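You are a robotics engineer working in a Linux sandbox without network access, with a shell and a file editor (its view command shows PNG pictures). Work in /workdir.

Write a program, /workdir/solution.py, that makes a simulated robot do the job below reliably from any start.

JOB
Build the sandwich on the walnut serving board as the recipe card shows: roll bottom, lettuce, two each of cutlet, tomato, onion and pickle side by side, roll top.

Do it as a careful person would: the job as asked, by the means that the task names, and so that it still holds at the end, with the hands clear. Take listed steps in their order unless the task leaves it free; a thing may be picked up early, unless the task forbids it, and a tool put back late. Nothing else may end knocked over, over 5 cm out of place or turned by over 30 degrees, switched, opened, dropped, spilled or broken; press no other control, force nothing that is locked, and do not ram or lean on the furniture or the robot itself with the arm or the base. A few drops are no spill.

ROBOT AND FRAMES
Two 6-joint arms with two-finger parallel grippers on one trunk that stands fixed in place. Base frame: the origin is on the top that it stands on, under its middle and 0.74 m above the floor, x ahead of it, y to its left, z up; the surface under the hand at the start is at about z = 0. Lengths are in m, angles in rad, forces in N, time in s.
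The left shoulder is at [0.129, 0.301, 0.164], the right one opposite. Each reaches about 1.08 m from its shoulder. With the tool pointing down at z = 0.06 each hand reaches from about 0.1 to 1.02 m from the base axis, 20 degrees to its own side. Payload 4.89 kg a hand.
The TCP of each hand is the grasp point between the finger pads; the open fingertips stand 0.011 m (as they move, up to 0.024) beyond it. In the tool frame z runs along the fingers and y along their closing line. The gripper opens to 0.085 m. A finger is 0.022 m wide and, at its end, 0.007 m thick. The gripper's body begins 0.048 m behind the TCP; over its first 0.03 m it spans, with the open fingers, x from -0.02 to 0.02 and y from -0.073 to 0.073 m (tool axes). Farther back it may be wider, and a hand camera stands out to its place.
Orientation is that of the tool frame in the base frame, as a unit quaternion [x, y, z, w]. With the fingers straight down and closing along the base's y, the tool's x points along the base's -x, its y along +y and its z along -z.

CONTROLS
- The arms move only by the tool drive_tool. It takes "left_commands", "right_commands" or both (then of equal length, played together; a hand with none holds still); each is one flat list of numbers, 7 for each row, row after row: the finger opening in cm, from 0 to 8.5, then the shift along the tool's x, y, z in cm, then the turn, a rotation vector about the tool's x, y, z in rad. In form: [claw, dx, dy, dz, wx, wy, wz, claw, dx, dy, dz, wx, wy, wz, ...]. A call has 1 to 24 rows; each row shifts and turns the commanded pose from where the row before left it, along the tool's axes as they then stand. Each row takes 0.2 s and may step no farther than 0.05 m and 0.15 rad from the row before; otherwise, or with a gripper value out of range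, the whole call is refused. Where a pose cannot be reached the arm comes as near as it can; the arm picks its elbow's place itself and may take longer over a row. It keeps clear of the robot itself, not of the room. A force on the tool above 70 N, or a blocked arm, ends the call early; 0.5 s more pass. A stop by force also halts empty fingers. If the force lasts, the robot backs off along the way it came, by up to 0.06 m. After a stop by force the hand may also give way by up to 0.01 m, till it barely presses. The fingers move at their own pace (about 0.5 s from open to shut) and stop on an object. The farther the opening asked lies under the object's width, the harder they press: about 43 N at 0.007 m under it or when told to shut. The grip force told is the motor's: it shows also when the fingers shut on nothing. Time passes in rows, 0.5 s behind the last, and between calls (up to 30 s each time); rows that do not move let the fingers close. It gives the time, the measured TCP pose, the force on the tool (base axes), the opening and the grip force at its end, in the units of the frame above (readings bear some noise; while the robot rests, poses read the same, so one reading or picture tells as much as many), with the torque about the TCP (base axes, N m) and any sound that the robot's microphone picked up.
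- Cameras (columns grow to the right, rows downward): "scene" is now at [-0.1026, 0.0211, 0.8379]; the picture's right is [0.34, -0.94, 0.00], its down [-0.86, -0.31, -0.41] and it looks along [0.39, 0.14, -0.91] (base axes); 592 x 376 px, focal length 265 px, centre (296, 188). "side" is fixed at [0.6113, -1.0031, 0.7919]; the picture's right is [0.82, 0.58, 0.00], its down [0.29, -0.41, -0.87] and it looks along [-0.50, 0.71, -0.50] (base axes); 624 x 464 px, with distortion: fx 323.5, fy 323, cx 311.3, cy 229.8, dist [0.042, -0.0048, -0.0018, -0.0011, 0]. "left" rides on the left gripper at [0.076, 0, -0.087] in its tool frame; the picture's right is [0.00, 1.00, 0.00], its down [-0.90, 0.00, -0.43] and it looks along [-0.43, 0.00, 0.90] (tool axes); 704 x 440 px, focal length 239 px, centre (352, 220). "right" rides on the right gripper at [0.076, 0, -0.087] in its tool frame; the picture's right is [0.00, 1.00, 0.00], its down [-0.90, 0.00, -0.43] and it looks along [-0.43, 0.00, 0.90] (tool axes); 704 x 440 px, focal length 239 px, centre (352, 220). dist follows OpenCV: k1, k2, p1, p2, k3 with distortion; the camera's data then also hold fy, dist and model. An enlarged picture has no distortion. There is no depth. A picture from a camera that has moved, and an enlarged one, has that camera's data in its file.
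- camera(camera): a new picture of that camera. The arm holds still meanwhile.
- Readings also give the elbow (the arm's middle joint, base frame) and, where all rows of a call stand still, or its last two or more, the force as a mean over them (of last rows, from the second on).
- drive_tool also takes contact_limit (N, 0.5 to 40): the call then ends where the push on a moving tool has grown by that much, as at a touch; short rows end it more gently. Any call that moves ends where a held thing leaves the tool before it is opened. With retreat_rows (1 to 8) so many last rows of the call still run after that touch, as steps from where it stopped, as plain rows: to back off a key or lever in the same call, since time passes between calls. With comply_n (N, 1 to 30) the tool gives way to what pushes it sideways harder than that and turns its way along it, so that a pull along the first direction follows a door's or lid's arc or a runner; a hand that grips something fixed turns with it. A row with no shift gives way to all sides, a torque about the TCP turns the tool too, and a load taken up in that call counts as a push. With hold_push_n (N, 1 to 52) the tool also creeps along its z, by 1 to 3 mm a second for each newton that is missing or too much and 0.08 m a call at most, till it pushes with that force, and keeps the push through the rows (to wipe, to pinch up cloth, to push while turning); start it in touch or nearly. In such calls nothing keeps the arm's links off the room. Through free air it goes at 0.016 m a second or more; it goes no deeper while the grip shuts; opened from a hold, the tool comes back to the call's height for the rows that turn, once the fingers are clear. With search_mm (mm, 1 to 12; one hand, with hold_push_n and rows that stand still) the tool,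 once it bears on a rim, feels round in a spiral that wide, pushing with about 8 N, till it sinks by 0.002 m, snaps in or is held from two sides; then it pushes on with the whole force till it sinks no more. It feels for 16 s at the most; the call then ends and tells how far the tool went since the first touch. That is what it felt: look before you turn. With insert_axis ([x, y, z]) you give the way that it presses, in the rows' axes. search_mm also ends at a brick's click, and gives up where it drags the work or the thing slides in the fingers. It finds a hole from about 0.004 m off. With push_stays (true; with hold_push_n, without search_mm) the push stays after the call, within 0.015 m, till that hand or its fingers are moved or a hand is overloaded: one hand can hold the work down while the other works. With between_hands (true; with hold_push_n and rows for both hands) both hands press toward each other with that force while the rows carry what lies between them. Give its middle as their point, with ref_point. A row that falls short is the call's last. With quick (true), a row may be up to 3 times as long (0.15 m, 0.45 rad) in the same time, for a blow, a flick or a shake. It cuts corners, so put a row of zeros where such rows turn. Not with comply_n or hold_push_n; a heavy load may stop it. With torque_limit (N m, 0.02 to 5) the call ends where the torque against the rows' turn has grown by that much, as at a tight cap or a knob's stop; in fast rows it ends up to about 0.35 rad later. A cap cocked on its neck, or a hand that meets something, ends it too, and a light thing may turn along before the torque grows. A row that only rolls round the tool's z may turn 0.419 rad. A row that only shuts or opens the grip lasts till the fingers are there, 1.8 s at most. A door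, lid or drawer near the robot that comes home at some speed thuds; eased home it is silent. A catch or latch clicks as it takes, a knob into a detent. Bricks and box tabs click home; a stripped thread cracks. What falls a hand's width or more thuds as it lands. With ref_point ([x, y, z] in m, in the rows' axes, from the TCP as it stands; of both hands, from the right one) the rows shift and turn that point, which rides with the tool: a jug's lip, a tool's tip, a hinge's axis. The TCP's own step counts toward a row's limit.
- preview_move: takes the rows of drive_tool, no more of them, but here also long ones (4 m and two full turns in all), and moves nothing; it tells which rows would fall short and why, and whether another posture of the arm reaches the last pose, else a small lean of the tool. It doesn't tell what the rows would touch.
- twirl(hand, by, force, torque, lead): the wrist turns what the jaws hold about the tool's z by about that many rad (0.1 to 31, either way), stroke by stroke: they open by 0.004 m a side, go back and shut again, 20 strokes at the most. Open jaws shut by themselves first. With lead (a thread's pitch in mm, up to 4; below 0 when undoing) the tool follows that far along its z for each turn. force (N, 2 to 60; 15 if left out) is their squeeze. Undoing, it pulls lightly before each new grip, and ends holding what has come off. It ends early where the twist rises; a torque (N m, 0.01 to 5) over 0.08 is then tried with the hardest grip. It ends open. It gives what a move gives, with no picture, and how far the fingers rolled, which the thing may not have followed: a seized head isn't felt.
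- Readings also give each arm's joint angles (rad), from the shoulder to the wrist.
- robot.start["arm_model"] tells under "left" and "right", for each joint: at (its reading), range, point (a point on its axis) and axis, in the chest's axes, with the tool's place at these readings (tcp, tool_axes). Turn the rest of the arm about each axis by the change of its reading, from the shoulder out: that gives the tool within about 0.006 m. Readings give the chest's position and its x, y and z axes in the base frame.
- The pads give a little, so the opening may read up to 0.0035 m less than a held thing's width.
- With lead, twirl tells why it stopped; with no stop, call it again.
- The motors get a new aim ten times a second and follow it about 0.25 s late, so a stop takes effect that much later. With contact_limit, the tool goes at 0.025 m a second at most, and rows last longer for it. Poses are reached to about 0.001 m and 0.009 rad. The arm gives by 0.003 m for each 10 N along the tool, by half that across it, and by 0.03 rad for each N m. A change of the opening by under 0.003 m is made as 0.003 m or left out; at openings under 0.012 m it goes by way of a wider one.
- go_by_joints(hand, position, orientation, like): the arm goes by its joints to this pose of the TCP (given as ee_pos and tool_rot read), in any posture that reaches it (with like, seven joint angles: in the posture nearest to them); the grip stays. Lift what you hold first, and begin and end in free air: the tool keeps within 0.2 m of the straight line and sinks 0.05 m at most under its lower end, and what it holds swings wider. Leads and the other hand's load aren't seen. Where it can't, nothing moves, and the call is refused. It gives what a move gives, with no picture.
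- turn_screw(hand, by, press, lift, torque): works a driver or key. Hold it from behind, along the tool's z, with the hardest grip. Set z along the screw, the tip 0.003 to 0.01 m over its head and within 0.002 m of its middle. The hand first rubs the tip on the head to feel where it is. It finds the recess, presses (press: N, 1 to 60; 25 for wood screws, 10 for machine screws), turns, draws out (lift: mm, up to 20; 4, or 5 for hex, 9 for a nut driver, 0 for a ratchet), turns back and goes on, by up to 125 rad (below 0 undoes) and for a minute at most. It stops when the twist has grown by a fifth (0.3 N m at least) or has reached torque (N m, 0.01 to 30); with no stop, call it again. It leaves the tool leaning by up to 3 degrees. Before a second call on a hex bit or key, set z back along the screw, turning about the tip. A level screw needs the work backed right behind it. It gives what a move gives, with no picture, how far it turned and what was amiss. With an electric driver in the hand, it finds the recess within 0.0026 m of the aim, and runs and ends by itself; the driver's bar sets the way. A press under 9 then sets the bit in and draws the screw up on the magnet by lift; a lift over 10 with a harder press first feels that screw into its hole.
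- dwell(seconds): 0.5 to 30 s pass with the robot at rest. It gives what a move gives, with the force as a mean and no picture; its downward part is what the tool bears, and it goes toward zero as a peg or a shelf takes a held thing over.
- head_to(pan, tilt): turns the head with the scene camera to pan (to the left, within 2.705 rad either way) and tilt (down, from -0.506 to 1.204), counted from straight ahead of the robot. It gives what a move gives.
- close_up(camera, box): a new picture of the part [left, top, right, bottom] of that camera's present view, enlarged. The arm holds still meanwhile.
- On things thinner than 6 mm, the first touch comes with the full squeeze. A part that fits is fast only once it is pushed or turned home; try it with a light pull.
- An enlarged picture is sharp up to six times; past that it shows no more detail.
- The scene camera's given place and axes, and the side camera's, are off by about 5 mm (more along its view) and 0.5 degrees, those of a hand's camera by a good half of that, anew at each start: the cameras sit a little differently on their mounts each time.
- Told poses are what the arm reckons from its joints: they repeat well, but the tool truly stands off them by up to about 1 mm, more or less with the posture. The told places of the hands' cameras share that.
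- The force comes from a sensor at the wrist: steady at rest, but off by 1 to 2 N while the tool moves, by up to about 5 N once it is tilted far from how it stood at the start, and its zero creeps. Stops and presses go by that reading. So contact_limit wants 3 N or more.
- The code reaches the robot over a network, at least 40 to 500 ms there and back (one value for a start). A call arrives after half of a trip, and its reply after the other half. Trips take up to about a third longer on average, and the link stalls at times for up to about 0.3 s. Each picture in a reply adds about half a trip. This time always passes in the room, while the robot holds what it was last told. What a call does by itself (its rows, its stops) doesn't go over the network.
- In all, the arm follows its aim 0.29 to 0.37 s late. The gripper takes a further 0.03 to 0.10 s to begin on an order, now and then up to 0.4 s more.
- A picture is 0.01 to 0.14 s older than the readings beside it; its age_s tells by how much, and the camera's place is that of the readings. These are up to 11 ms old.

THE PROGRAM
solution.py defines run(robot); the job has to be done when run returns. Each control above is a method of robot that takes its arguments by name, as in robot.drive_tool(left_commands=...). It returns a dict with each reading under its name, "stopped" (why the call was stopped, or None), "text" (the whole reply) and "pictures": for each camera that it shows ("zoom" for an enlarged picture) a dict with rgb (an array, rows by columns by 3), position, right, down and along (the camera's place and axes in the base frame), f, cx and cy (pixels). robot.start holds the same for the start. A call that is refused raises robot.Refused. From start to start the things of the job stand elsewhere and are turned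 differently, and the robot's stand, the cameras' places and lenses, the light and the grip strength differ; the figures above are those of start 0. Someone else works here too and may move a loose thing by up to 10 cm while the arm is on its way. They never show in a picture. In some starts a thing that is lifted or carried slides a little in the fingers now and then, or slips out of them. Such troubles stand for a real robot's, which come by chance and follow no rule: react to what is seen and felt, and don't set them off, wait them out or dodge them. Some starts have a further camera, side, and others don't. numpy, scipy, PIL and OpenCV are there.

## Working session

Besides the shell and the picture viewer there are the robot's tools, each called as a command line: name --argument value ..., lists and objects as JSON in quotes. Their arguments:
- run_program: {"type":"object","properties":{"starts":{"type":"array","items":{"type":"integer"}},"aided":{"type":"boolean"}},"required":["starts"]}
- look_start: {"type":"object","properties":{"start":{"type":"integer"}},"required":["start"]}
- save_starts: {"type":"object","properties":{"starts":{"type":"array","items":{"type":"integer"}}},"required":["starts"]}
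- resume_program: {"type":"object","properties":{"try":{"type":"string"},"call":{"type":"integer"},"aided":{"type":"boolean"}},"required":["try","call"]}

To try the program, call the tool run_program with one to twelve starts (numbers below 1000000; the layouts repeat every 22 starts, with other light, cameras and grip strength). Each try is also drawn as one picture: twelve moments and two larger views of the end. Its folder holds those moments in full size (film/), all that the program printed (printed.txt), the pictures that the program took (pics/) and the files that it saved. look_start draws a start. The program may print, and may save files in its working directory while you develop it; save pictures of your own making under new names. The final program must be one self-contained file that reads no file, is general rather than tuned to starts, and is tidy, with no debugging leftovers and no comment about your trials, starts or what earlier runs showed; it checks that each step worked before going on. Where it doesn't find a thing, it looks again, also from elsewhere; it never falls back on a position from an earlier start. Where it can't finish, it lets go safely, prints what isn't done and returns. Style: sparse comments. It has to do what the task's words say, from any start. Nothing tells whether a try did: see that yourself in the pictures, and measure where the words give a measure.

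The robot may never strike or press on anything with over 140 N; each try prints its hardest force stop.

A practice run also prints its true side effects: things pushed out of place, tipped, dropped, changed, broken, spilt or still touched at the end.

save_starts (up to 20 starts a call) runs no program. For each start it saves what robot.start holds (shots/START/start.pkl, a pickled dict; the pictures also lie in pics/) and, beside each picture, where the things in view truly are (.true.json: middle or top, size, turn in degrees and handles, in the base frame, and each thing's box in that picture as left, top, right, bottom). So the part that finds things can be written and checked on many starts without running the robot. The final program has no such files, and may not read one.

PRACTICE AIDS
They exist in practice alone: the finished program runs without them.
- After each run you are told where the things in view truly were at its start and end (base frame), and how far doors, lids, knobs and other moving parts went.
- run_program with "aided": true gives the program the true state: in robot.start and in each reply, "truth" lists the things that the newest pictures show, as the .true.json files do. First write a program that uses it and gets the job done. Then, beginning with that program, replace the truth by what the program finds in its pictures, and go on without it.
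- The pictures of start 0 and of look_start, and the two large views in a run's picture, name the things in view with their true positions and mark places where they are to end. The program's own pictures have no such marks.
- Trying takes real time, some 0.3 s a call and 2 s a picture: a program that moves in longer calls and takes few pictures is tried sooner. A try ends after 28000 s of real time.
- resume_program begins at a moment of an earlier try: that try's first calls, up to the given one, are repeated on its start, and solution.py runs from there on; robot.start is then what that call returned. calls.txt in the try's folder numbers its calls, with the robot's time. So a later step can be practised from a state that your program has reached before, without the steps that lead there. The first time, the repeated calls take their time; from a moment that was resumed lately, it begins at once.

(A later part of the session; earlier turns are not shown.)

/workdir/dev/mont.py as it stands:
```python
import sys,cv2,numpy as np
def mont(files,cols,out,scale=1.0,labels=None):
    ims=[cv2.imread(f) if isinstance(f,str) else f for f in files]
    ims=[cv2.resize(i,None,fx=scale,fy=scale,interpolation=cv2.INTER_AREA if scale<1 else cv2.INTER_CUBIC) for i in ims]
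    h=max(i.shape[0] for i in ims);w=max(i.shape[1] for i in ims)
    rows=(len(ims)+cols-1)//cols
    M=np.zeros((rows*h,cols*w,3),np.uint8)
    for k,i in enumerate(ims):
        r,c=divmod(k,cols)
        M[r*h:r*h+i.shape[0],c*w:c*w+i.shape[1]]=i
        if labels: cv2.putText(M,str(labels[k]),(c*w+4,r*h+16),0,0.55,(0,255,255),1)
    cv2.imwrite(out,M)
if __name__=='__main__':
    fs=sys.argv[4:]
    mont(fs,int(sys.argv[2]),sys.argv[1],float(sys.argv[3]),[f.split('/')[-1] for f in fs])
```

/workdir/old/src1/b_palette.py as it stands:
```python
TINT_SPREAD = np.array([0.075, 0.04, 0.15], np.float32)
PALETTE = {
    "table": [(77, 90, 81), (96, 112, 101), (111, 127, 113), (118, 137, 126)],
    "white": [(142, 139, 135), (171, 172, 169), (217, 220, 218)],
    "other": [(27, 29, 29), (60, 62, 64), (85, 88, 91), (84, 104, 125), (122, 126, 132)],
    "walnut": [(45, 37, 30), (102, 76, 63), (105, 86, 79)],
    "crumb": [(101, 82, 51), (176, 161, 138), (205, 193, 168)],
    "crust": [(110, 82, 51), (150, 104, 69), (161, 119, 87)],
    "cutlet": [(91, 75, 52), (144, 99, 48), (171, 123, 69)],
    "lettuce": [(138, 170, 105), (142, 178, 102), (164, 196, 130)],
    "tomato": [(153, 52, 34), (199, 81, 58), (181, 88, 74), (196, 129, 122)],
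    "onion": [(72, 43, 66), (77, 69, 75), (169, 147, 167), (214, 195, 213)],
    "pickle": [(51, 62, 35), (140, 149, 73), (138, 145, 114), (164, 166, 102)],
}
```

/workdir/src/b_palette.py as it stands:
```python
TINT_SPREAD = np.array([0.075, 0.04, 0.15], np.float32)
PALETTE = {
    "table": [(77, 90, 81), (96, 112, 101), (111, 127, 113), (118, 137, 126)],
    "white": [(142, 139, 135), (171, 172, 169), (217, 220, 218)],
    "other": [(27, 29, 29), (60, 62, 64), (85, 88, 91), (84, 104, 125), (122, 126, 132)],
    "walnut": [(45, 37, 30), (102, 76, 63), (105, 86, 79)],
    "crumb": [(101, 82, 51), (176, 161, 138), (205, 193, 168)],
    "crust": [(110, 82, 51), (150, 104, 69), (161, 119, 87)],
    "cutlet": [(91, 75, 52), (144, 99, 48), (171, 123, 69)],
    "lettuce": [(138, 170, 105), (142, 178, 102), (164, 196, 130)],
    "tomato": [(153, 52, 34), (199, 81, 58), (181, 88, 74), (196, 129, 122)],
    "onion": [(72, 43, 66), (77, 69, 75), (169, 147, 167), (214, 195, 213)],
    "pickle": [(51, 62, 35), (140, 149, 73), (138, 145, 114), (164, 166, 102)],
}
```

```bash
cd /workdir && head -c 29000 src/f_cook.py
```

```text
class Cook:
    """Builds the sandwich layer by layer, checking each piece in pictures before it takes the next."""

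    def __init__(self, robot):
        self.arms = [Arm(robot, "left"), Arm(robot, "right")]
        self.card = self.board = None
        self.axis = level(0, 0, 0)      # the sandwich in the board's frame
        self.layers = []                # the kinds of the finished layers
        self.filled = []                # the places taken in the layer being laid
        self.sightings = []
        self.setbacks = self.doubts = 0

    @property
    def height(self):
        return BOARD.height + sum(kind.height for kind in self.layers)

    def slot(self, kind, offset):
        place = self.board.pose @ self.axis @ level(offset, 0, 0)
        return Piece(kind, place.at_height(self.height + kind.height / 2))

    def stack(self):
        """Corner points of a box round the sandwich so far."""
        top = self.height + max([piece.kind.height for piece in self.filled], default=0.0)
        return (self.board.pose @ self.axis).at_height(0).apply(box((-0.095, 0.095), (-0.04, 0.04), (BOARD.height, top)))

    def from_stack(self, points):
        """How far the points lie beside and above the sandwich."""
        local = np.abs((self.board.pose @ self.axis).inverse().apply(points)[:, :2]) - [0.095, 0.04]
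        return np.linalg.norm(np.maximum(local, 0), axis=1), points[:, 2] - self.stack()[:, 2].max()

    # Moving

    def is_clear(self, pose, opening, margin=0.012):
        bulk = pose.apply(hand_bulk(opening))
        if self.board and np.max(self.from_stack(bulk), axis=0).min() < margin:
            return False
        points = np.vstack([bulk, pose.apply(tip_corners(opening))])
        return bulk[:, 2].min() > 0.028 and (self.card is None or self.card.gap(points) > margin)

    def floor(self, arm, xy):
        """The least height at which the hand may travel over this place."""
        if self.board is None:
            return 0.36 if self.card is None else 0.16
        hang, radius = 0.035, 0.08
        if arm.load:
            hang += arm.load.kind.sag
            radius = max(radius, arm.load.kind.length / 2 + 0.02)
        beside, above = self.from_stack(np.array([[*xy, 0.0]]))
        return hang + max(0.042 if arm.load else 0.06, 0.008 - above[0] - 0.5 * max(0.0, beside[0] - radius))

    def route(self, arm, goal, beyond=()):
        """A way to the goal that the arm can go and that clears the card, or None."""
        def floor(xy):
            return self.floor(arm, xy)

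        middle = Pose(np.array([0.33, (arm.pose.p[1] + goal.p[1]) / 2, max(arm.pose.p[2], goal.p[2])]), goal.R)
        for stops in ([arm.pose, goal], [arm.pose, middle, goal]):
            way = [pose for a, b in zip(stops, stops[1:]) for pose in arm.sweep(a, b, floor)]
            if self.clears_card(arm, way) and arm.reaches(way + list(beyond)):
                return way
        return None

    def clears_card(self, arm, way):
        if self.card is None:
            return True
        points = np.vstack([hand_bulk(arm.opening), tip_corners(arm.opening)] + ([arm.load.points] if arm.load else []))
        least = min(0.012, self.card.gap(arm.pose.apply(points)) - 0.002)
        return all(self.card.gap(pose.apply(points)) > least for pose in arm.rows(way, 0.1))

    def go(self, arm, goal):
        way = self.route(arm, goal)
        if way is None:
            raise Trouble(f"the {arm.side} arm has no way to where it is needed")
        self.travel(arm, way)

    @staticmethod
    def travel(arm, way):
        stop = arm.follow(way)
        if stop:
            raise Trouble(f"the {arm.side} arm was stopped: {stop}")

    def park(self, arm, ahead=False):
        """Puts the arm aside, or high ahead of its base, which turns its shoulder away from the work."""
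        goal = hand_down(0.40, 0.286 * arm.sign, 0.52) if ahead else hand_down(0.40, 0.62 * arm.sign, 0.36)
        if np.linalg.norm(arm.pose.p - goal.p) < 0.01:
            return
        other = self.other(arm)
        if arm is not self.arm and apart(other.pose.p, arm.base) < 0.45:
            xy = [0.33, 0.05 * other.sign]
            self.go(other, Pose(np.array([*xy, self.floor(other, xy)]), other.pose.R))
        self.go(arm, goal)

    def other(self, arm):
        return self.arms[arm is self.arms[0]]

    def use(self, arm, other_ahead=False):
        self.park(self.other(arm), other_ahead)
        self.arm = arm
        return arm

    def arms_for(self, point):
        """The arms in the order in which they suit this place; the one at work has a head start."""
        return sorted(self.arms, key=lambda arm: apart(point, arm.base) - 0.25 * (arm is self.arm))

    # Looking

    def surveys(self, arms):
        """Pictures of the whole table, then of the corners that the arms hide in those."""
        for x, y, z, yaw in ((0.27, 0.33, 0.45, 0.0), (0.20, 0.13, 0.30, -1.0), (0.37, 0.42, 0.28, 0.0), (0.28, 0.66, 0.32, 0.8)):
            for arm in arms:
                goal = hand_down(x, y * arm.sign, z, yaw * arm.sign)
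                if self.card is None and z < 0.4:
                    goal = goal.at_height(0.4)
                way = self.route(self.use(arm), goal)
                if way:
                    self.travel(arm, way)
                    yield arm.look()

    def note(self, view):
        """Remembers the loose food that a picture of the table shows."""
        without = [self.card.points] + ([self.stack()] if self.layers else [])
        for kind in FOODS:
            if kind not in self.layers:
                for piece in spot(view, kind, 0.7 * kind.height + 0.005, TABLE, without):
                    known = [old for old in self.sightings if old.kind is kind and apart(old.pose.p, piece.pose.p) < 0.03]
                    if piece.score > 0.5 and all(piece.score > old.score for old in known):
                        self.sightings = [old for old in self.sightings if old not in known] + [piece]

    def look_pair(self, piece, enlarge=True):
        """Two pictures of the piece from a little apart; from another side after each doubt."""
        height = 0.19 if piece.kind is BOARD else 0.13
        for arm in self.arms_for(piece.pose.p):
            out = piece.pose.p[:2] - self.use(arm).base
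            swings = np.roll([0.0, 0.6, -0.6, 1.2, -1.2], -self.doubts)
            for swing, ahead in product(swings, (max(0.04, 0.28 - np.linalg.norm(out)), 0.0)):
                above = level(*piece.pose.p, np.arctan2(out[1], out[0]) + swing)
                first, second = sorted((above @ hand_down(ahead, side, height) for side in (-0.045, 0.045)),
                                       key=lambda pose: apart(pose.p, arm.pose.p))
                if all(arm.strain(pose) < np.inf and self.is_clear(pose, FULL_OPENING) for pose in (first, second)):
                    way = self.route(arm, first, [second])
                    if way:
                        views = []
                        for leg in (way, [second]):
                            self.travel(arm, leg)
                            views.append(arm.look(piece if enlarge else None))
                        return views
        raise Trouble(f"neither arm can get a look at the {piece.kind.name}")

    def get_bearings(self):
        for arm in self.arms:
            self.park(arm)
        views = []
        for view in self.surveys(self.arms[::-1]):
            views.append(view)
            self.card = find_card(views) if len(views) > 1 else None
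            if self.card:
                break
        else:
            raise Trouble("the recipe card wasn't found")
        for view in views:
            self.note(view)
        self.find_board(views[::-1])

    def find_board(self, views=()):
        for view in chain(views, self.surveys(self.arms_for(self.arm.pose.p))):
            for guess in spot(view, BOARD, 0.012, TABLE, [self.card.points]):
                board = measure(guess, self.look_pair(guess), [self.card.points])
                if board:
                    turned = self.board is not None and abs(wrap(board.pose.yaw - self.board.pose.yaw)) > np.pi / 2
                    self.board = replace(board, pose=board.pose @ level(0, 0, 0, np.pi * turned))
                    return
        raise Trouble("the serving board wasn't found")

    def track_board(self, views, without=()):
        """Follows small changes in where the board is seen. False if it isn't there any more."""
        board = fit_outline(self.board, views, [0.005, 0.005, 0, 0, 0, 0.03], [self.stack(), *without])
        if board.score > 0.6:
            self.board = board
        return board.score > 0.6

    def find(self, kind):
        """A loose piece of this kind, measured from close by, and the pictures of it. Strays on the board come first."""
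        for view in chain([None], self.surveys(self.arms_for(self.arm.pose.p))):
            if view:
                self.note(view)
            for guess in sorted((piece for piece in self.sightings if piece.kind is kind), reverse=True,
                                key=lambda piece: piece.score + self.board.covers(piece.pose.p, 0.02)):
                self.sightings.remove(guess)
                views = self.look_pair(guess)
                piece = measure(guess, views, [self.card.points] + [piece.points for piece in self.filled])
                if piece:
                    return piece, views
                self.doubts += 1
        raise Trouble(f"no loose {kind.name} was found")

    # Handling

    def approach(self, piece, views):
        """Brings a hand over the piece, ready for the best grasp that an arm can reach."""
        options = [grasp for grasp in grasps(piece, views) if self.is_clear(grasp.pose, grasp.opening, 0.006)]
        back = piece.pose.R[:, 2] * (piece.kind.height + 0.014 + max(0.0, -piece.kind.tips))
        ranked = {arm: sorted(((grasp.cost + arm.strain(grasp.pose) + 0.6 * (arm is not self.arm), grasp) for grasp in options),
                              key=lambda option: option[0]) for arm in self.arms}
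        arms = sorted(self.arms, key=lambda arm: ranked[arm][0][0] if options else 0.0)
        for limit in (2.0, 10.0):
            for arm in arms:
                choice = [grasp for cost, grasp in ranked[arm] if cost < limit][:40]
                in_the_way = apart(piece.pose.p, arm.base * [1, -1]) < 0.3
                for grasp in choice:
                    way = self.route(self.use(arm, in_the_way), grasp.pose.shifted(back), [grasp.pose])
                    if way:
                        arm.opening = grasp.opening
                        self.travel(arm, way)
                        return arm, grasp
        raise Trouble(f"neither arm reaches the {piece.kind.name}")

    def pick(self, piece, views):
        kind = piece.kind
        arm, grasp = self.approach(piece, views)
        freedom = [0.004, 0.004, 0, 0, 0, 0.0 if kind.is_round else 0.02]
        seen = fit_outline(piece, [arm.look()], freedom, reaches=(0.008, 0.004, 0.003))
        if seen.score < 0.4 or seen.miss(piece) > 0.008:
            raise Trouble(f"the {kind.name} is no longer where it was")
        goal = seen.pose @ piece.pose.inverse() @ grasp.pose
        normal = piece.pose.R[:, 2]
        self.travel(arm, [goal.shifted(normal * ((arm.pose.p - goal.p) @ normal - 0.006))])
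        short = arm.feel_down(goal)
        if short is not None:
            if short > 0.004:
                raise Trouble(f"a finger met something beside the {kind.name}")
            self.travel(arm, [arm.pose.shifted(normal * 0.002)])
        arm.set_opening(kind.width - kind.squeeze)
        for _ in range(2):
            if arm.grip_force < kind.hold:
                arm.set_opening(arm.opening - 0.003)
        if arm.grip_force < 0.6 * kind.hold:
            raise Trouble(f"the fingers didn't get hold of the {kind.name}")
        arm.load = replace(seen, pose=arm.pose.inverse() @ seen.pose)
        arm.taken_at = arm.pose
        self.carry(arm, [arm.pose.shifted(normal * (0.02 + kind.sag))], 0.05)

    def carry(self, arm, way, speed=0.12):
        stop = arm.follow(way, speed)
        if stop or arm.grip_force < 0.25 * arm.load.kind.hold:
            self.check_load(arm)
        return not stop

    def check_load(self, arm):
        """Finds the held piece in a picture. Returns that picture."""
        kind, view = arm.load.kind, arm.look()
        held = replace(arm.load, pose=view.tool @ arm.load.pose)
        between = view.share(kind.looks)[view.covered([held.pose.apply(kind.surface * [0.5, 0.6, 1])])]
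        if arm.grip_force < 0.25 * kind.hold or (kind is LETTUCE and np.nan_to_num(between).mean() < 0.3):
            arm.load = None
            raise Trouble(f"the {kind.name} slipped from the fingers")
        if kind is not LETTUCE:
            freedom = [0.003, 0.003, 0.001, 0.03, 0.03, 0.0] if kind.is_round else [0.005, 0.001, 0.001, 0.02, 0.05, 0.02]
            held = fit_outline(held, [view], freedom)
            if held.score > 0.5:
                arm.load = replace(held, pose=view.tool.inverse() @ held.pose)
        return view

    def hand_for(self, arm, place):
        """The hand's pose that sets its load down on the place, with the fingertips above what is beneath."""
        pose = place @ arm.load.pose.inverse()
        lowest = pose.apply(tip_corners(arm.opening))[:, 2].min()
        return pose.shifted(UP * max(0.001, self.height + 0.0015 - lowest))

    def bring(self, arm, offset):
        """Carries the load to over its place. Returns the turn that it has there."""
        kind = arm.load.kind
        for _ in range(3):
            slot = self.slot(kind, offset).pose
            spins = np.linspace(0, 2 * np.pi, 24 if kind.is_round else 2, endpoint=False)
            goals = [(spin, self.hand_for(arm, slot @ level(0, 0, 0, spin))) for spin in spins]
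            goals.sort(key=lambda goal: arm.strain(goal[1]) + 0.1 * abs(arm.attitude(goal[1])[0] - arm.attitude(arm.pose)[0])
                       + 0.4 * abs(goal[1].R[:, 1] @ slot.R[:, 0]))
            for spin, goal in goals:
                if arm.strain(goal) < np.inf and self.is_clear(goal, kind.width + 0.016, 0.003):
                    way = self.route(arm, goal.shifted(UP * (0.018 + kind.sag)), [goal])
                    if way:
                        break
            else:
                self.use(arm)
                continue
            if self.carry(arm, way):
                return spin
        raise Trouble(f"the {arm.side} arm can't bring the {kind.name} to its place")

    def place(self, offset):
        arm = self.arm
        kind = arm.load.kind
        spin = self.bring(arm, offset)
        view = self.check_load(arm)
        if not self.track_board([view], [view.tool.apply(arm.load.points)]):
            raise Trouble("the board is no longer where it was")
        goal = self.hand_for(arm, self.slot(kind, offset).pose @ level(0, 0, 0, spin))
        self.carry(arm, [goal.shifted(UP * (0.014 + kind.sag))], 0.05)
        arm.feel_down(goal)
        self.release(arm)

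    def release(self, arm):
        if arm.load:
            arm.set_opening(arm.load.kind.width + 0.016)
            arm.load = None
        elif arm.opening < FULL_OPENING:
            arm.set_opening(arm.opening + 0.01)
        arm.follow([arm.pose.shifted(UP * 0.04)], 0.08)
        arm.opening = FULL_OPENING

    def let_go(self):
        """Puts a piece that is still held back where it was taken, and lifts the hand clear."""
        arm = self.arm
        if arm.load:
            way = self.route(arm, arm.taken_at.shifted(UP * 0.02))
            if way and not arm.follow(way, 0.12):
                arm.feel_down(arm.taken_at)
            else:
                arm.feel_down(arm.pose.at_height(arm.taken_at.p[2]))
        self.release(arm)

    # Building

    def lies_well(self, piece, offset):
        slot = self.slot(piece.kind, offset)
        play = piece.kind.play * min(2.0, 1 + 0.25 * self.setbacks)
        return piece.score > 0.5 and piece.miss(slot) < play and abs(piece.pose.p[2] - slot.pose.p[2]) < 0.006

    def check_layer(self, kind, offsets):
        """Looks at the sandwich. Returns the places of this layer that are still to be filled."""
        views = self.look_pair(self.slot(kind, 0.0), enlarge=False)
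        if not self.track_board(views):
            self.find_board()
            views = self.look_pair(self.slot(kind, 0.0), enlarge=False)
        self.filled, empty = [], []
        for offset in offsets:
            piece = fit_outline(self.slot(kind, offset), views, [0.01, 0.01, 0.005, 0.1, 0.1, 0.0 if kind.is_round else 0.1])
            if self.lies_well(piece, offset) and is_its_colour(piece, views):
                self.filled.append(piece)
            else:
                empty.append(offset)
        plan = Plan.round_about(self.board.pose.p, 0.2)
        without = [self.card.points] + [piece.points for piece in self.filled]
        for z in (self.height, BOARD.height) if empty else ():
            self.sightings += [piece for piece in spot(views[-1], kind, z + kind.height / 2, plan, without)
                               if self.board.covers(piece.pose.p, 0.02)]
        return empty

    def lay(self, kind, offsets):
        empty, self.setbacks, self.doubts = list(offsets), 0, 0
        while empty:
            if self.setbacks > 7:
                raise Trouble(f"the {kind.name} couldn't be laid")
            piece, views = self.find(kind)
            offset = min(empty, key=lambda offset: apart(self.slot(kind, offset).pose.p, piece.pose.p))
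            if self.lies_well(piece, offset):
                self.filled.append(piece)
                empty.remove(offset)
                continue
            try:
                self.pick(piece, views)
                self.place(offset)
            except Trouble as trouble:
                print(f"Trying again: {trouble}.")
                self.let_go()
            before, empty = empty, self.check_layer(kind, offsets)
            if len(empty) >= len(before):
                self.setbacks += 1
                self.doubts += 1
        if kind is ROLL_BOTTOM:
            roll = self.board.pose.inverse() @ self.filled[0].pose
            self.axis = level(*roll.p[:2], 0, roll.yaw)
        self.layers.append(kind)
        self.filled = []

    def build(self):
        self.get_bearings()
        for kind, offsets in RECIPE:
            self.lay(kind, offsets)

    def stand_back(self):
        if self.arm.load:
            self.let_go()
        for arm in self.arms_for(self.arm.pose.p):
            self.park(arm)


def run(robot):
    cook = Cook(robot)
    for step in (cook.build, cook.stand_back):
        try:
            step()
        except (Trouble, robot.Refused) as trouble:
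            print(f"Stopped: {trouble}.")
    missing = [kind.name for kind, _ in RECIPE if kind not in cook.layers]
    print("Not done: " + ", ".join(missing) + "." if missing else "The sandwich is built.")
```

```bash
cd /workdir && cat dev/harness.py dev/lib.py dev/mk.sh dev/lg.sh dev/grips.py dev/lay.py; ls runs | tail -30; ls dev
```

```text
# ---------------- development harness ----------------
import pickle, time, traceback
_real_run = run
_S = dict(truth={}, clock=0, n=0, views=[], events=[])
_f = open('log.txt', 'w')
def _log(*a):
    _f.write('%6.1f ' % _S['clock'] + ' '.join(str(x) for x in a) + '\n'); _f.flush()
_print = print
def print(*a):
    _print('%.0f' % _S['clock'], *a); _log('PRINT', *a)
_TN = {'cutlet': 'fried cutlet', 'onion slice': 'red onion slice', 'serving board': 'walnut serving board'}
def _truth(piece):
    ts = [t for t in _S['truth'] if t['name'] == _TN.get(piece.kind.name, piece.kind.name)]
    return min(ts, key=lambda t: np.linalg.norm(np.array(t['centre']) - piece.pose.p)) if ts else None
def _d(piece):
    if piece is None: return 'None'
    s = '%s %s yaw %.0f tilt %.1f q %.2f' % (piece.kind.name, (piece.pose.p * 1000).round(), np.degrees(piece.pose.yaw), np.degrees(piece.pose.tilt), piece.score)
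    t = _truth(piece)
    if t:
        s += ' | err %s' % ((piece.pose.p - t['centre']) * 1000).round(1)
        if 'yaw' in t:
            if not piece.kind.is_round: s += ' dyaw %.1f' % np.degrees(wrap(piece.pose.yaw - np.radians(t['yaw'] + 90 * (piece.kind is CUTLET)), np.pi))
            s += ' true tilt %s' % t.get('tilt')
    return s
class _Robot:
    def __init__(s, r): s.r = r; s.start = r.start; s.Refused = r.Refused; s.calls = 0
    def __getattr__(s, name):
        def call(**k):
            s.calls += 1
            try: rep = getattr(s.r, name)(**k)
            except s.Refused as e:
                _log('REFUSED', name, e); raise
            _S['clock'] = rep.get('clock', _S['clock'])
            if name in ('camera', 'close_up'):
                _S['n'] += 1; _S['truth'] = rep.get('truth') or []
                for p in rep['pictures'].values(): p['_n'] = _S['n']
            if name == 'preview_move' and 'fall short' in rep['text']: _log('  preview:', rep['text'][:230].replace('\n', ' '))
            if rep.get('stopped'): _log('  STOP call', s.calls, rep['stopped'])
            if name == 'drive_tool' and ('sound' in rep['text'] or 'thud' in rep['text']): _log('  SOUND', [l for l in rep['text'].split('\n') if 'sound' in l or 'thud' in l])
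            return rep
        return call
_vi = View.__init__
def _view_init(s, picture, seat, mount, opening, gain):
    _vi(s, picture, seat, mount, opening, gain); s.n = picture.get('_n')
    _S['views'].append(dict(n=s.n, seat=(seat.p, seat.R), mount=mount, opening=opening, gain=gain, truth=_S['truth']))
View.__init__ = _view_init
def _pk(p): return None if p is None else (p.kind.name, p.pose.p, p.pose.R, p.score)
def _wrapf(name):
    f = globals()[name]
    def g(piece, views, *a, **k):
        r = f(piece, views, *a, **k)
        who = traceback.extract_stack()[-2].name
        _log('  ', name, 'in', who, [v.n for v in views], _d(r))
        _S['events'].append(dict(f=name, who=who, piece=_pk(piece), views=[v.n for v in views], a=a, k=k, r=_pk(r)))
        return r
    globals()[name] = g
for _n in ('fit_outline', 'measure'): _wrapf(_n)
def _wrapm(cls, name, after=None):
    f = getattr(cls, name)
    def g(s, *a, **k):
        if not after: _log(name, 'call', _R.calls, *[getattr(x, 'name', getattr(x, 'side', '')) for x in a])
        r = f(s, *a, **k)
        if after: _log('  ', name, after(s, a, r))
        return r
    setattr(cls, name, g)
for _n in ('find', 'pick', 'place', 'check_layer', 'let_go', 'stand_back'): _wrapm(Cook, _n)
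_wrapm(Cook, 'approach', lambda s, a, r: '%s open %.3f cost %.2f tool tilt %.0f twist %.2f at %s' % (r[0].side, r[1].opening, r[1].cost, np.degrees(r[1].pose.tilt), r[0].attitude(r[1].pose)[2], r[1].pose.p.round(4)))
_wrapm(Cook, 'carry', lambda s, a, r: '%s force %.2f width %.4f' % (r, a[0].grip_force, a[0].width))
_wrapm(Cook, 'check_layer', lambda s, a, r: 'empty %s misses %s' % (r, [float(round(min(p.miss(s.slot(a[0], o)) for o in a[1]) * 1000, 1)) for p in s.filled]))
_wrapm(Arm, 'feel_down', lambda s, a, r: 'touch %s off %s' % (r and round(r * 1000, 1), ((s.pose.p - a[0].p) * 1000).round(1)))
_wrapm(Arm, 'set_opening', lambda s, a, r: '%.4f -> %.4f force %.2f' % (s.opening, s.width, s.grip_force))
def run(robot):
    global _R
    _R = _Robot(robot); t0 = time.time()
    try: _real_run(_R)
    except Exception:
        _print(traceback.format_exc()); _log(traceback.format_exc())
    _log('real', round(time.time() - t0), 'cpu', round(time.process_time()), 'calls', _R.calls)
    pickle.dump(dict(views=_S['views'], events=_S['events']), open('log.pkl', 'wb'))
import sys,glob,os,pickle,json,time
sys.path.insert(0,'/workdir/dev')
from mont import mont
PARTS=sorted(glob.glob('/workdir/src/[a-z]_*.py'))
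for _p in PARTS: exec(compile(open(_p).read(),_p,'exec'),globals())
KN={'roll bottom':ROLL_BOTTOM,'roll top':ROLL_TOP,'lettuce leaf':LETTUCE,'fried cutlet':CUTLET,'tomato slice':TOMATO,'red onion slice':ONION,'pickle chip':PICKLE,'walnut serving board':BOARD}
KK={k.name:k for k in KN.values()}; TN={k.name:n for n,k in KN.items()}
def tpose(t):
    if 'yaw' not in t:
        c=np.array(t.get('own_corners') or t['corners'])[:,:2]; c=c-c.mean(0); d=np.linalg.svd(c)[2][0]; return level(*t['centre'],np.arctan2(d[1],d[0]))
    return level(*t['centre'],np.radians(t['yaw']+(90 if t['name']=='fried cutlet' else 0)))
class Run:
    def __init__(s,run):
        s.run=run=glob.glob(run)[0]; L=pickle.load(open(run+'/log.pkl','rb')); s.V={v['n']:v for v in L['views']}; s.events=L['events']
        s.files=[f for f in sorted(glob.glob(run+'/pics/*.png'),key=lambda f:int(os.path.basename(f).split('_')[0])) if not os.path.basename(f).startswith('000')]
    def pic(s,n):
        f=s.files[n-1]; c=json.load(open(f[:-4]+'.json')); p={k:(np.array(v) if isinstance(v,list) else v) for k,v in c.items()}
        p['rgb']=cv2.imread(f)[:,:,::-1].copy(); return p
    def view(s,n,dm=0):
        v=s.V[n]; w=View(s.pic(n),Pose(*v['seat']),v['mount']+dm,v['opening'],v['gain']); w.truth=v['truth']; w.n=n; return w
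def unpk(p): return None if p is None else Piece(KK[p[0]],Pose(p[1],p[2]),p[3])
def truth_of(piece,truth):
    ts=[t for t in truth if t['name']==TN[piece.kind.name]]
    return min(ts,key=lambda t:np.linalg.norm(np.array(t['centre'])-piece.pose.p)) if ts else None
def bgr(view): return np.clip(view.rgb[:,:,::-1]*1.15,0,255).astype(np.uint8).copy()
def draw(im,view,piece,col=(0,255,255)):
    uv=view.project(piece.points); cv2.polylines(im,[(uv[ConvexHull(uv).vertices]*16).astype(np.int32)],True,col,1,cv2.LINE_AA,4)
def show(run,ns,cols=2,scale=1.0,out='/workdir/dev/m1.png',plain=False):
    R=Run(run) if isinstance(run,str) else run; ims=[]
    for n in ns:
        v=R.view(n); im=bgr(v)
        if not plain:
            for e in R.events:
                if n in e['views'] and e['r']: draw(im,v,unpk(e['r']),(0,255,255) if e['r'][3]>.5 else (0,0,255))
        ims.append(im)
    mont(ims,cols,out,scale,list(ns))
if __name__=='__main__': show('/workdir/runs/'+sys.argv[1],[int(a) for a in sys.argv[2:]],2 if len(sys.argv)<9 else 3,1.0 if len(sys.argv)<9 else .75)
#!/bin/sh
cd /workdir; cat src/[a-z]_*.py $@ > solution.py; python3 -m pyflakes solution.py 2>/dev/null; python3 -c "import solution"; wc -l solution.py
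#!/bin/sh
# run from to
awk -v a=$2 -v b=$3 '$1+0>=a && $1+0<=b' /workdir/runs/$1/log.txt | grep -v "in measure\|track_board.*q [01].[089]\|carry True" | sed 's/the commanded pose is now the measured one//; s/fit_outline in //; s/ hand would fall short//' | awk '{k=$2 $3} k==p && $2=="preview:" {n++; next} {if(n)print "      (+" n " previews)"; n=0; p=k; print}' | cut -c1-${4:-170}
import re,sys,glob,collections
G=collections.defaultdict(list)
for r in sorted(glob.glob('runs/'+sys.argv[1])):
    L=open(r+'/log.txt').read().split('\n'); kind=None; cur=None
    for l in L:
        m=re.search(r'find call \d+ (.*)',l)
        if m: kind=m[1].strip()
        if ' pick call' in l: cur=dict(run=r[5:],t=l[:6],g=[],c=[],slip='',tilt=None); G[kind].append(cur); st='pick'
        if cur is None: continue
        m=re.search(r'tool tilt (\d+)',l)
        if m: cur['tilt']=m[1]
        m=re.search(r'set_opening (\S+) -> (\S+) force (\S+)',l)
        if m and st=='pick': cur['g'].append('%.1f>%.1f:%.1f'%(float(m[1])*1e3,float(m[2])*1e3,float(m[3])))
        m=re.search(r'carry \w+ force (\S+)',l)
        if m: cur['c'].append(m[1][:-1])
        if 'place call' in l: st='place'
        if 'let_go call' in l: st='x'
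        if 'left the tool' in l: cur['slip']+=' LEFT@%s row%s'%(st,re.search(r'row (\d+)',l)[1])
        if 'slipped' in l: cur['slip']+=' SLIP'
for k,v in G.items():
    v=[c for c in v if c['g']]
    print(k,len(v),' '.join(','.join(x.split('>')[1] for x in c['g']) for c in v) if len(sys.argv)<3 else '')
    for c in v:
        if c['slip']: print('    ',c['run'],c['t'],'tilt',c['tilt'],c['g'],c['c'],c['slip'])
import json,glob,pickle,cv2,numpy as np,sys
sys.path.insert(0,'dev')
from mont import mont
def things(s):
    th={}
    for f in glob.glob(f'shots/{s}/pics/*.true.json'):
        for t in json.load(open(f))['things']:
            th[(t['name'],tuple(t['centre']))]=t
    return list(th.values())
if __name__=='__main__':
  ims=[]
  S=300
  P=lambda x,y:(int((0.8-y)*S),int((0.8-x)*S))
  col={'roll b':(150,220,255),'roll t':(0,120,220),'lettuc':(0,255,0),'fried ':(0,160,255),'tomato':(0,0,255),'red on':(255,100,255),'pickle':(0,200,150)}
  for s in range(22):
    im=np.zeros((int(0.9*S),int(1.5*S),3),np.uint8)
    cv2.rectangle(im,(0,0),(im.shape[1]-1,im.shape[0]-1),(60,60,60))
    for y in(.42,-.42): cv2.circle(im,P(.06,y),int(.075*S),(255,150,100),1)
    for t in things(s):
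        c=col.get(t['name'][:6],(200,200,200))
        if 'size' in t:
            a=np.radians(t['yaw']);u=np.array([np.cos(a),np.sin(a)]);v=np.array([-u[1],u[0]])
            pts=[np.array(t['centre'][:2])+u*i*t['size'][0]/2+v*j*t['size'][1]/2 for i,j in[(1,1),(1,-1),(-1,-1),(-1,1)]]
        else: pts=t['own_corners']
        if t['name'][:3] in('tom','red','pic'): cv2.circle(im,P(*t['centre'][:2]),int(t['size'][0]/2*S),c,1)
        else: cv2.polylines(im,[np.array([P(p[0],p[1]) for p in pts])],True,c,1)
    ims.append(im)
  mont(ims,4,'dev/m1.png',1.0,list(range(22)))
  import collections
  d=collections.defaultdict(list)
  for s in range(22):
    st=pickle.load(open(f'shots/{s}/start.pkl','rb'))
    print(s,len(st['pictures']),st['left_ee_pos'],st['right_ee_pos'],st['left_tool_rot'],st['right_tool_rot'],st['pictures']['left']['f'],len(things(s)))
    for t in things(s): d[t['name']].append(t['centre']+[t.get('tilt',0)]+t.get('size',[0,0,0]))
  for k,v in d.items(): print(k,len(v),np.min(v,0),np.max(v,0))
003_start0
004_start0
005_start0
006_start0
007_start8
008_start22
008_start24
008_start25
008_start28
008_start39
008_start41
009_start0
009_start8
010_start13
010_start14
010_start17
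010_start19
010_start2
010_start20
010_start3
010_start4
010_start6
base.py
cal.py
col.py
data.py
e1.py
e2.py
e3.py
e4.py
e5.py
fing.py
grips.py
harness.py
lay.py
lg.sh
lib.py
m1.png
m2.png
mk.sh
mont.py
pal.py
pal2.py
pix.pkl
sum.py
t1.py
t2.py
t3.py
t4.py
t5.py
```

```bash
cd /workdir && cat dev/pal2.py; echo ------; cat dev/pal.py; ls runs/010_start2 runs/010_start2/pics | head -40; du -sh runs; df -h /workdir
```

```text
from lib import *
from scipy.optimize import minimize
from scipy.cluster.vq import kmeans2
rng=np.random.default_rng(0)
D=pickle.load(open('dev/pix.pkl','rb'))
pick=lambda p,n:p[rng.choice(len(p),n)]
D['white']=np.vstack([pick(D['white'],2000),pick(D.pop('card'),1500)])
D['other']=np.vstack([pick(D.pop('dark'),1500),pick(D.pop('rack'),1000),pick(D.pop('blue'),400),pick(D.pop('floor'),1500),pick(D.pop('finger'),1000)])
K=dict(table=4,white=3,other=5,walnut=3,crumb=3,crust=3,cutlet=3,lettuce=3,tomato=4,onion=4,pickle=4)
N=4000
X=[];Y=[]
for i,k in enumerate(K):
    p=pick(D[k],N)*np.exp(rng.normal(0,.08,(N,1))+rng.normal(0,.012,(N,3))+rng.normal(0,.015,(N,1))*[1,0,-1])
    X.append(tints(p)); Y.append(np.full(N,i))
S=np.array([0.075,0.04,0.15],np.float32)
P0=np.vstack([kmeans2(x/S,K[k],seed=1,minit='++')[0] for x,k in zip(X,K)]).astype(float)
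own=np.repeat(np.arange(len(K)),list(K.values())); X=np.vstack(X)/S; Y=np.concatenate(Y); M=own[None]==Y[:,None]
def f(x,full=False):
    P=x.reshape(-1,3); d=X[:,None]-P[None]; q=1+(d**2).sum(2)/8; L=q**-6; tot=L.sum(1); o=(L*M).sum(1); p=o/tot
    if full: return np.stack([L[:,own==i].sum(1) for i in range(len(K))],1).argmax(1)
    dp=-1/(p+.02)/len(X); dL=dp[:,None]*(M/tot[:,None]-(o/tot**2)[:,None])
    g=((dL*-6*L/q)[...,None]*(-d/4)).sum(0)
    return -np.log(p+.02).mean()+.004*((P-P0)**2).sum(),(g+.008*(P-P0)).ravel()
r=minimize(f,P0.ravel(),jac=True,method='L-BFGS-B',options=dict(maxiter=60)); print(r.fun)
pred=f(r.x,True)
for i,k in enumerate(K): print(k.ljust(8),(np.bincount(pred[Y==i],minlength=len(K))*100/N).round().astype(int))
P=r.x.reshape(-1,3)*S; A=np.array([[1,0,-1],[-.5,1,-.5],[1/3,1/3,1/3]]); C=np.clip(np.exp(P@np.linalg.inv(A).T)-12,0,300).round().astype(int)
s='TINT_SPREAD = np.array([%g, %g, %g], np.float32)\nPALETTE = {\n'%tuple(S.astype(float).round(3))
for i,k in enumerate(K): s+='    "%s": %s,\n'%(k,sorted([tuple(int(a) for a in c) for c in C[own==i]],key=sum))
open('src/b_palette.py','w').write(s+'}\n'); print(s)
------
from lib import *
import collections
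from scipy.optimize import minimize
from scipy.cluster.vq import kmeans2
rng=np.random.default_rng(0)
def boxpts(t):
    s=np.array(t['size'])/2; return level(*t['centre'],np.radians(t['yaw'])).apply(np.array([[i,j,k] for i in(-1,1) for j in(-1,1) for k in(-1,1)])*s)
def fill(v,P,shape):
    m=np.zeros(shape,np.uint8)
    if v.camera.inverse().apply(P)[:,2].min()<0.02: return None
    uv=v.project(P); cv2.fillConvexPoly(m,(uv[ConvexHull(uv).vertices]*16).astype(np.int32),1,shift=4); return m
def er(m,k): return cv2.erode(m,np.ones((2*k+1,)*2,np.uint8))>0
def di(m,k): return cv2.dilate(m,np.ones((2*k+1,)*2,np.uint8))>0
def label(v,truth,held=False):
    H,W=v.grey.shape; out={}
    free=np.zeros((H,W),bool); free[:240]=1
    if not held: free[:340,295:410]=1
    uv=np.stack(np.meshgrid(np.arange(W),np.arange(H)),-1); ray=np.dstack([(uv-v.centre)/v.f,np.ones((H,W))])@v.camera.R.T
    P=v.camera.p+ray*(-v.camera.p[2]/np.minimum(ray[...,2:],-1e-3))
    for y in(.42,-.42):
        m=fill(v,np.array([[.06+i*.17,y+j*.22,k] for i in(-1,1) for j in(-1,1) for k in(0,.22)]),(H,W))
        if m is not None and v.camera.p[2]>.35: free&=m==0
        free&=np.hypot(P[...,0]-.06,P[...,1]-y)>.13
    tab=free&(P[...,0]>.1)&(P[...,0]<.52)&(abs(P[...,1])<.65)
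    ms=[]
    for t in truth:
        n=t['name']
        if n in KN and ('yaw' in t or n=='lettuce leaf') and t.get('tilt',0)<3 and t.get('lies_open',1)>.97: m=fill(v,tpose(t).apply(KN[n].surface()),(H,W)); ok=True
        elif 'size' in t:
            tt=dict(t)
            if t.get('tilt',0)>2: tt['size']=[t['size'][0],t['size'][1],.04]
            m=fill(v,boxpts(tt),(H,W)); ok=n=='white prep mat'
        else:
            m=fill(v,np.array(t['centre'])+np.array([[i,j,k] for i in(-.1,.1) for j in(-.1,.1) for k in(-.01,.01)]),(H,W)); ok=False
        if m is None:
            if n=='recipe card': tab&=P[...,0]<t['centre'][0]-.14
            continue
        ms.append((t,m,ok)); tab&=~di(m,3)
    out['table']=tab&(tints(v.rgb)[...,1]>.035)
    hsv=cv2.cvtColor(v.rgb/255,cv2.COLOR_RGB2HSV)
    for t,m,ok in ms:
        n=t['name']; a=er(m,2 if n[:3] not in('pic','red') else 1)&free
        for t2,m2,_ in ms:
            if t2 is not t and t2['name']!='recipe card' and t2['centre'][2]>t['centre'][2]-.002 and t2['name']!='upturned relish dish': a&=~di(m2,3)
        if n=='small draining rack': out['rack']=a&(hsv[...,1]<.25)&~((hsv[...,0]>90)&(hsv[...,0]<170)&(hsv[...,1]>.08))
        if n=='recipe card': out['card']=er(m,8)&free&(hsv[...,1]<.12)&(hsv[...,2]>.47)&(tints(v.rgb)[...,1]<.03)
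        if not ok: continue
        def add(k,x): out[k]=out.get(k,False)|x
        if n=='roll bottom': add('crumb',a&er(m,5))
        elif n=='roll top': add('crust',a&(hsv[...,1]>.38)); add('crumb',a&er(m,5)&(hsv[...,1]<.28)&(hsv[...,2]>.6))
        elif n=='white prep mat': add('white',a&er(m,4))
        else: add(list(KN[n].looks)[0],a)
    g=np.zeros((H,W),bool); g[405:,150:210]=1; g[405:,490:550]=1; g[415:,310:400]=1; out['dark']=g&(v.grey<75)
    off=((abs(P[...,1])>.95)|(P[...,0]<-.25))&(ray[...,2]<-.2)&(hsv[...,1]<.2)&(hsv[...,2]<.5)&(tints(v.rgb)[...,1]<.05); off[240:]=0; out['floor']=off
    out['finger']=er(v.hand.astype(np.uint8),5)&(hsv[...,1]<.2)&(hsv[...,2]<.5)&(hsv[...,2]>.2)&(tints(v.rgb)[...,1]<.04)
    h=hsv[...,0]; out['blue']=(h>190)&(h<225)&(hsv[...,1]>.25)&(hsv[...,2]>.3)
    return out
def gather(tagged):
    D=collections.defaultdict(list)
    for v,truth in tagged:
        for k,m in label(v,truth).items():
            p=v.rgb[m]
            if len(p)>20: D[k].append(p[rng.choice(len(p),min(len(p)//3,150),replace=False)])
    return D
def source(pats):
    for pat in pats:
      for r in sorted(glob.glob(pat)):
        if not os.path.exists(r+'/log.pkl'): continue
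        for e in views(r):
            if e['side'] in('left','right') and e['w']>.084: yield e['view'],e['truth']
    for d in sorted(glob.glob('shots/*')):
        st=pickle.load(open(d+'/start.pkl','rb'))
        for c in('left','right'):
            v=View(st['pictures'][c],np.zeros(3),.0852); v.mount=mount_error(v,.0852)
            yield v,json.load(open(f'{d}/pics/000_{c}.true.json'))['things']
if __name__=='__main__':
    D=gather(source(sys.argv[1:])); D={k:np.concatenate(v) for k,v in D.items()}
    pickle.dump(D,open('dev/pix.pkl','wb')); print({k:len(v) for k,v in D.items()})
runs/010_start2:
calls.txt
film
film.png
log.pkl
log.txt
pics
printed.txt
solution.py

runs/010_start2/pics:
000_left.json
000_left.png
000_right.json
000_right.png
000_scene.json
000_scene.png
000_side.json
000_side.png
008_right.json
008_right.png
014_left.json
014_left.png
018_left.json
018_left.png
019_zoom.json
019_zoom.png
022_left.json
022_left.png
023_zoom.json
023_zoom.png
027_left.json
027_left.png
029_left.json
029_left.png
033_left.json
033_left.png
044_left.json
044_left.png
053_left.json
740M	runs
Filesystem      Size  Used Avail Use% Mounted on
/dev/vda        252G  2.2G   79G   3% /
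```

```bash
cd /workdir && for r in runs/010_*; do echo "== $r"; cat $r/printed.txt | cut -c1-140; done
```

```text
== runs/010_start13
221 Trying again: the tomato slice slipped from the fingers.
386 Trying again: the onion slice slipped from the fingers.
492 Trying again: the board is no longer where it was.
592 The sandwich is built.
== runs/010_start14
557 The sandwich is built.
== runs/010_start17
177 Trying again: the cutlet slipped from the fingers.
212 Trying again: the cutlet slipped from the fingers.
318 Trying again: the tomato slice slipped from the fingers.
516 Trying again: the pickle chip slipped from the fingers.
607 The sandwich is built.
== runs/010_start19
385 Trying again: the left arm has no way to where it is needed.
413 Stopped: the left arm has no way to where it is needed.
413 Stopped: the left arm has no way to where it is needed.
413 Not done: onion slice, pickle chip, roll top.
== runs/010_start2
347 Trying again: the pickle chip is no longer where it was.
498 Stopped: no loose pickle chip was found.
502 Not done: pickle chip, roll top.
== runs/010_start20
170 Trying again: the cutlet slipped from the fingers.
250 Trying again: the cutlet slipped from the fingers.
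293 Trying again: the cutlet slipped from the fingers.
332 Trying again: the cutlet slipped from the fingers.
364 Trying again: the cutlet is no longer where it was.
465 Trying again: the tomato slice slipped from the fingers.
603 Trying again: the onion slice slipped from the fingers.
792 Trying again: neither arm reaches the pickle chip.
961 The sandwich is built.
== runs/010_start3
256 Trying again: the tomato slice slipped from the fingers.
745 Trying again: the roll top is no longer where it was.
831 The sandwich is built.
== runs/010_start4
44 Trying again: the roll bottom is no longer where it was.
484 Trying again: a finger met something beside the pickle chip.
563 Stopped: no loose pickle chip was found.
566 Not done: pickle chip, roll top.
== runs/010_start6
535 The sandwich is built.
```

```bash
cd /workdir && dev/lg.sh 010_start13 470 520; echo; grep -n "PRINT\|^.\{7\}find\|^.\{7\}pick\|^.\{7\}place" runs/010_start3/log.txt | cut -c1-70 | awk '{printf "%s; ", $0}' | sed 's/  */ /g; s/[0-9]*: //g' | cut -c1-2500
```

```text
 477.3    measure in find [102, 104] pickle chip [ 454. -324.    4.] yaw -0 tilt 0.0 q 1.00 | err [ 1.9 -1.  -0.5] true tilt 0
 477.3 pick call 428  
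 479.9    approach right open 0.052 cost 0.09 tool tilt 0 twist 0.10 at [ 0.4539 -0.324   0.0251]
 479.9    pick [105] pickle chip [ 454. -323.    4.] yaw -0 tilt 0.0 q 1.00 | err [ 1.7 -0.3 -0.5] true tilt 0
 484.7    feel_down touch None off [0.5 0.5 0.4]
 485.8    set_opening 0.0315 -> 0.0320 force 2.50
 487.3 place call 435 
 492.5    check_load [106] pickle chip [340.  83.  94.] yaw 95 tilt 3.7 q 1.00 | err [0.9 2.8 0.1] true tilt 0
 492.5    track_board [106] serving board [345.  35.   8.] yaw 95 tilt 0.0 q 0.35 | err [ 0.6 -2.1  0. ] dyaw -0.2 true tilt 0
 492.5 PRINT Trying again: the board is no longer where it was.
 492.5 let_go call 438
 501.8    feel_down touch None off [ 0.  -0.1  0.7]
 502.9    set_opening 0.0520 -> 0.0520 force 0.10
 504.6 check_layer call 443 pickle chip 
 509.8    check_layer [107, 108] pickle chip [347.  -1.  78.] yaw 95 tilt 7.6 q 1.00 | err [2.1 0.7 1.8] true tilt 0
 509.8    check_layer [107, 108] pickle chip [328.  82.  58.] yaw 95 tilt 4.5 q 0.15 | err [-17.2  83.7 -18.4] true tilt 0
 509.8    check_layer empty [0.0445] misses [2.3]
 509.8 find call 448 pickle chip

34.0 find call 17 roll bottom; 41.4 pick call 22 ; 55.4 place call 29 ; 76.1 find call 41 lettuce leaf; 88.6 pick call 50 ; 107.7 place call 57 ; 130.1 find call 69 cutlet; 143.2 pick call 78 ; 172.2 place call 115 ; 188.9 find call 127 cutlet; 194.9 pick call 134 ; 211.6 place call 142 ; 230.0 find call 154 tomato slice; 242.5 pick call 163 ; 256.5 PRINT Trying againthe tomato slice slipped from the finge; 266.3 find call 178 tomato slice; 273.6 pick call 185 ; 287.5 place call 192 ; 311.2 find call 205 tomato slice; 325.0 pick call 215 ; 340.6 place call 222 ; 358.0 find call 234 onion slice; 363.7 pick call 241 ; 375.6 place call 248 ; 391.9 find call 260 onion slice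; 454.5 pick call 304 ; 495.0 place call 380 ; 516.8 find call 394 onion slice; 524.5 pick call 401 ; 538.0 place call 408 ; 555.4 find call 420 pickle chip; 562.8 pick call 427 ; 574.8 place call 434 ; 591.2 find call 446 pickle chip; 626.8 pick call 469 ; 667.7 place call 558 ; 684.9 find call 570 pickle chip; 691.6 pick call 577 ; 703.3 place call 584 ; 720.6 find call 596 roll top; 732.1 pick call 603 ; 745.3 PRINT Trying againthe roll top is no longer where it was.; 763.4 find call 622 roll top; 779.5 pick call 632 ; 803.2 place call 644 ; 830.9 PRINT The sandwich is built.; 
```

```bash
cd /workdir && dev/lg.sh 010_start3 391 560 200; echo; dev/lg.sh 010_start3 591 670 200
```

```text
 391.9    check_layer [66, 67] onion slice [350.  -0.  67.] yaw 97 tilt 0.0 q 0.00 | err [ 13.1 -86.2   0. ] true tilt 0
 391.9    check_layer [66, 67] onion slice [338.  88.  68.] yaw 97 tilt 10.8 q 1.00 | err [0.7 2.2 1.5] true tilt 0
 391.9    check_layer empty [-0.0445] misses [1.9]
 391.9 find call 260 onion slice
 399.2    measure in find [69, 71] None
 412.0    measure in find [74, 76] None
 454.5    measure in find [82, 84] onion slice [ 192. -424.    4.] yaw 0 tilt 0.0 q 1.00 | err [ 1.6 -1.8 -0.5] true tilt 0
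 454.5 pick call 304  
 460.1   preview: left: row 9, 10, 11, 12 (row 9: the arm would meet the other arm; short by 0.151 m and 0.07 rad; no clear posture reaches the last pose from here; it does with the tool turned by [-0
      (+65 previews)
 486.4    approach left open 0.064 cost 0.51 tool tilt 8 twist -1.40 at [ 0.194  -0.4224  0.0248]
 486.4    pick [85] onion slice [ 188. -423.    4.] yaw 0 tilt 0.0 q 1.00 | err [-2.1 -0.7 -0.5] true tilt 0
 492.0    feel_down touch None off [ 0.6 -0.2 -0.1]
 493.4    set_opening 0.0445 -> 0.0456 force 3.10
 495.0 place call 380 
 500.7    check_load [86] onion slice [352.  -2.  88.] yaw 67 tilt 2.5 q 1.00 | err [ 0.6 -3.1 -0.3] true tilt 0
 505.7    feel_down touch None off [ 0.9 -0.5 -0.1]
 507.0    set_opening 0.0640 -> 0.0640 force 0.00
 508.9 check_layer call 387 onion slice 
 516.8    check_layer [87, 88] onion slice [350.  -1.  68.] yaw 97 tilt 11.0 q 1.00 | err [ 0.6 -2.1  1.3] true tilt 0
 516.8    check_layer [87, 88] onion slice [336.  83.  67.] yaw 96 tilt 5.0 q 1.00 | err [-0.6 -2.8  0.5] true tilt 0
 516.8    check_layer empty [-0.0445] misses [2.8]
 516.8 find call 394 onion slice
 524.5    measure in find [90, 92] onion slice [352.   2.  67.] yaw -0 tilt 0.0 q 1.00 | err [ 3.5  1.1 -0.4] true tilt 0
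 524.5 pick call 401  
 529.2    approach left open 0.064 cost 0.00 tool tilt 0 twist -0.09 at [0.3525 0.0021 0.0855]
 529.2    pick [93] onion slice [352.  -1.  67.] yaw -0 tilt 0.0 q 1.00 | err [ 3.  -1.8 -0.4] true tilt 0
 534.5    feel_down touch None off [-0.2  0.3  1. ]
 536.3    set_opening 0.0445 -> 0.0456 force 3.90
 538.0 place call 408 
 540.7    check_load [94] onion slice [349.  -6.  86.] yaw -39 tilt 2.8 q 1.00 | err [ 0.4 -2.8 -0.3] true tilt 0
 545.7    feel_down touch None off [ 0.  -0.4  0. ]
 547.0    set_opening 0.0640 -> 0.0645 force 0.00
 548.8 check_layer call 415 onion slice 
 555.4    check_layer [95, 96] onion slice [352.  -2.  69.] yaw 97 tilt 10.7 q 1.00 | err [ 3.  -0.2  2.3] true tilt 0
 555.4    check_layer [95, 96] onion slice [340.  86.  68.] yaw 97 tilt 9.5 q 1.00 | err [ 2.7 -0.   0.6] true tilt 0
 555.4    check_layer empty [] misses [1.1, 2.2]
 555.4 find call 420 pickle chip

 591.2    check_layer [103, 104] pickle chip [351.  -3.  77.] yaw 96 tilt 9.4 q 1.00 | err [ 1.9 -2.6  1.3] true tilt 0
 591.2    check_layer [103, 104] pickle chip [341.  66.  73.] yaw 96 tilt 1.9 q 0.15 | err [-8.5 66.4 -3.4] true tilt 0
 591.2    check_layer empty [0.0445] misses [4.0]
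 591.2 find call 446 pickle chip
 604.1    measure in find [106, 108] None
 626.8    measure in find [111, 113] pickle chip [ 146. -212.    4.] yaw -1 tilt 0.0 q 0.98 | err [-2.2  1.3 -0.5] true tilt 0
 626.8 pick call 469  
 632.8   preview: left: row 9, 10, 11, 12 (row 9: the arm would meet the other arm; short by 0.049 m and 0.07 rad; no clear posture reaches the last pose from here; it does with the tool turned by [-0
      (+79 previews)
 659.5    approach right open 0.052 cost 0.52 tool tilt 8 twist 0.18 at [ 0.148  -0.2096  0.0264]
 659.5    pick [114] pickle chip [ 149. -211.    4.] yaw -1 tilt 0.0 q 1.00 | err [ 1.1  2.3 -0.5] true tilt 0
 664.8    feel_down touch None off [ 0.1 -0.1 -0.1]
 666.1    set_opening 0.0315 -> 0.0319 force 2.30
 667.7 place call 558 
```

```bash
cd /workdir && python3 dev/lib.py 010_start13 106 107 && cp dev/m1.png dev/m2.png
```

```text
(no output)
```

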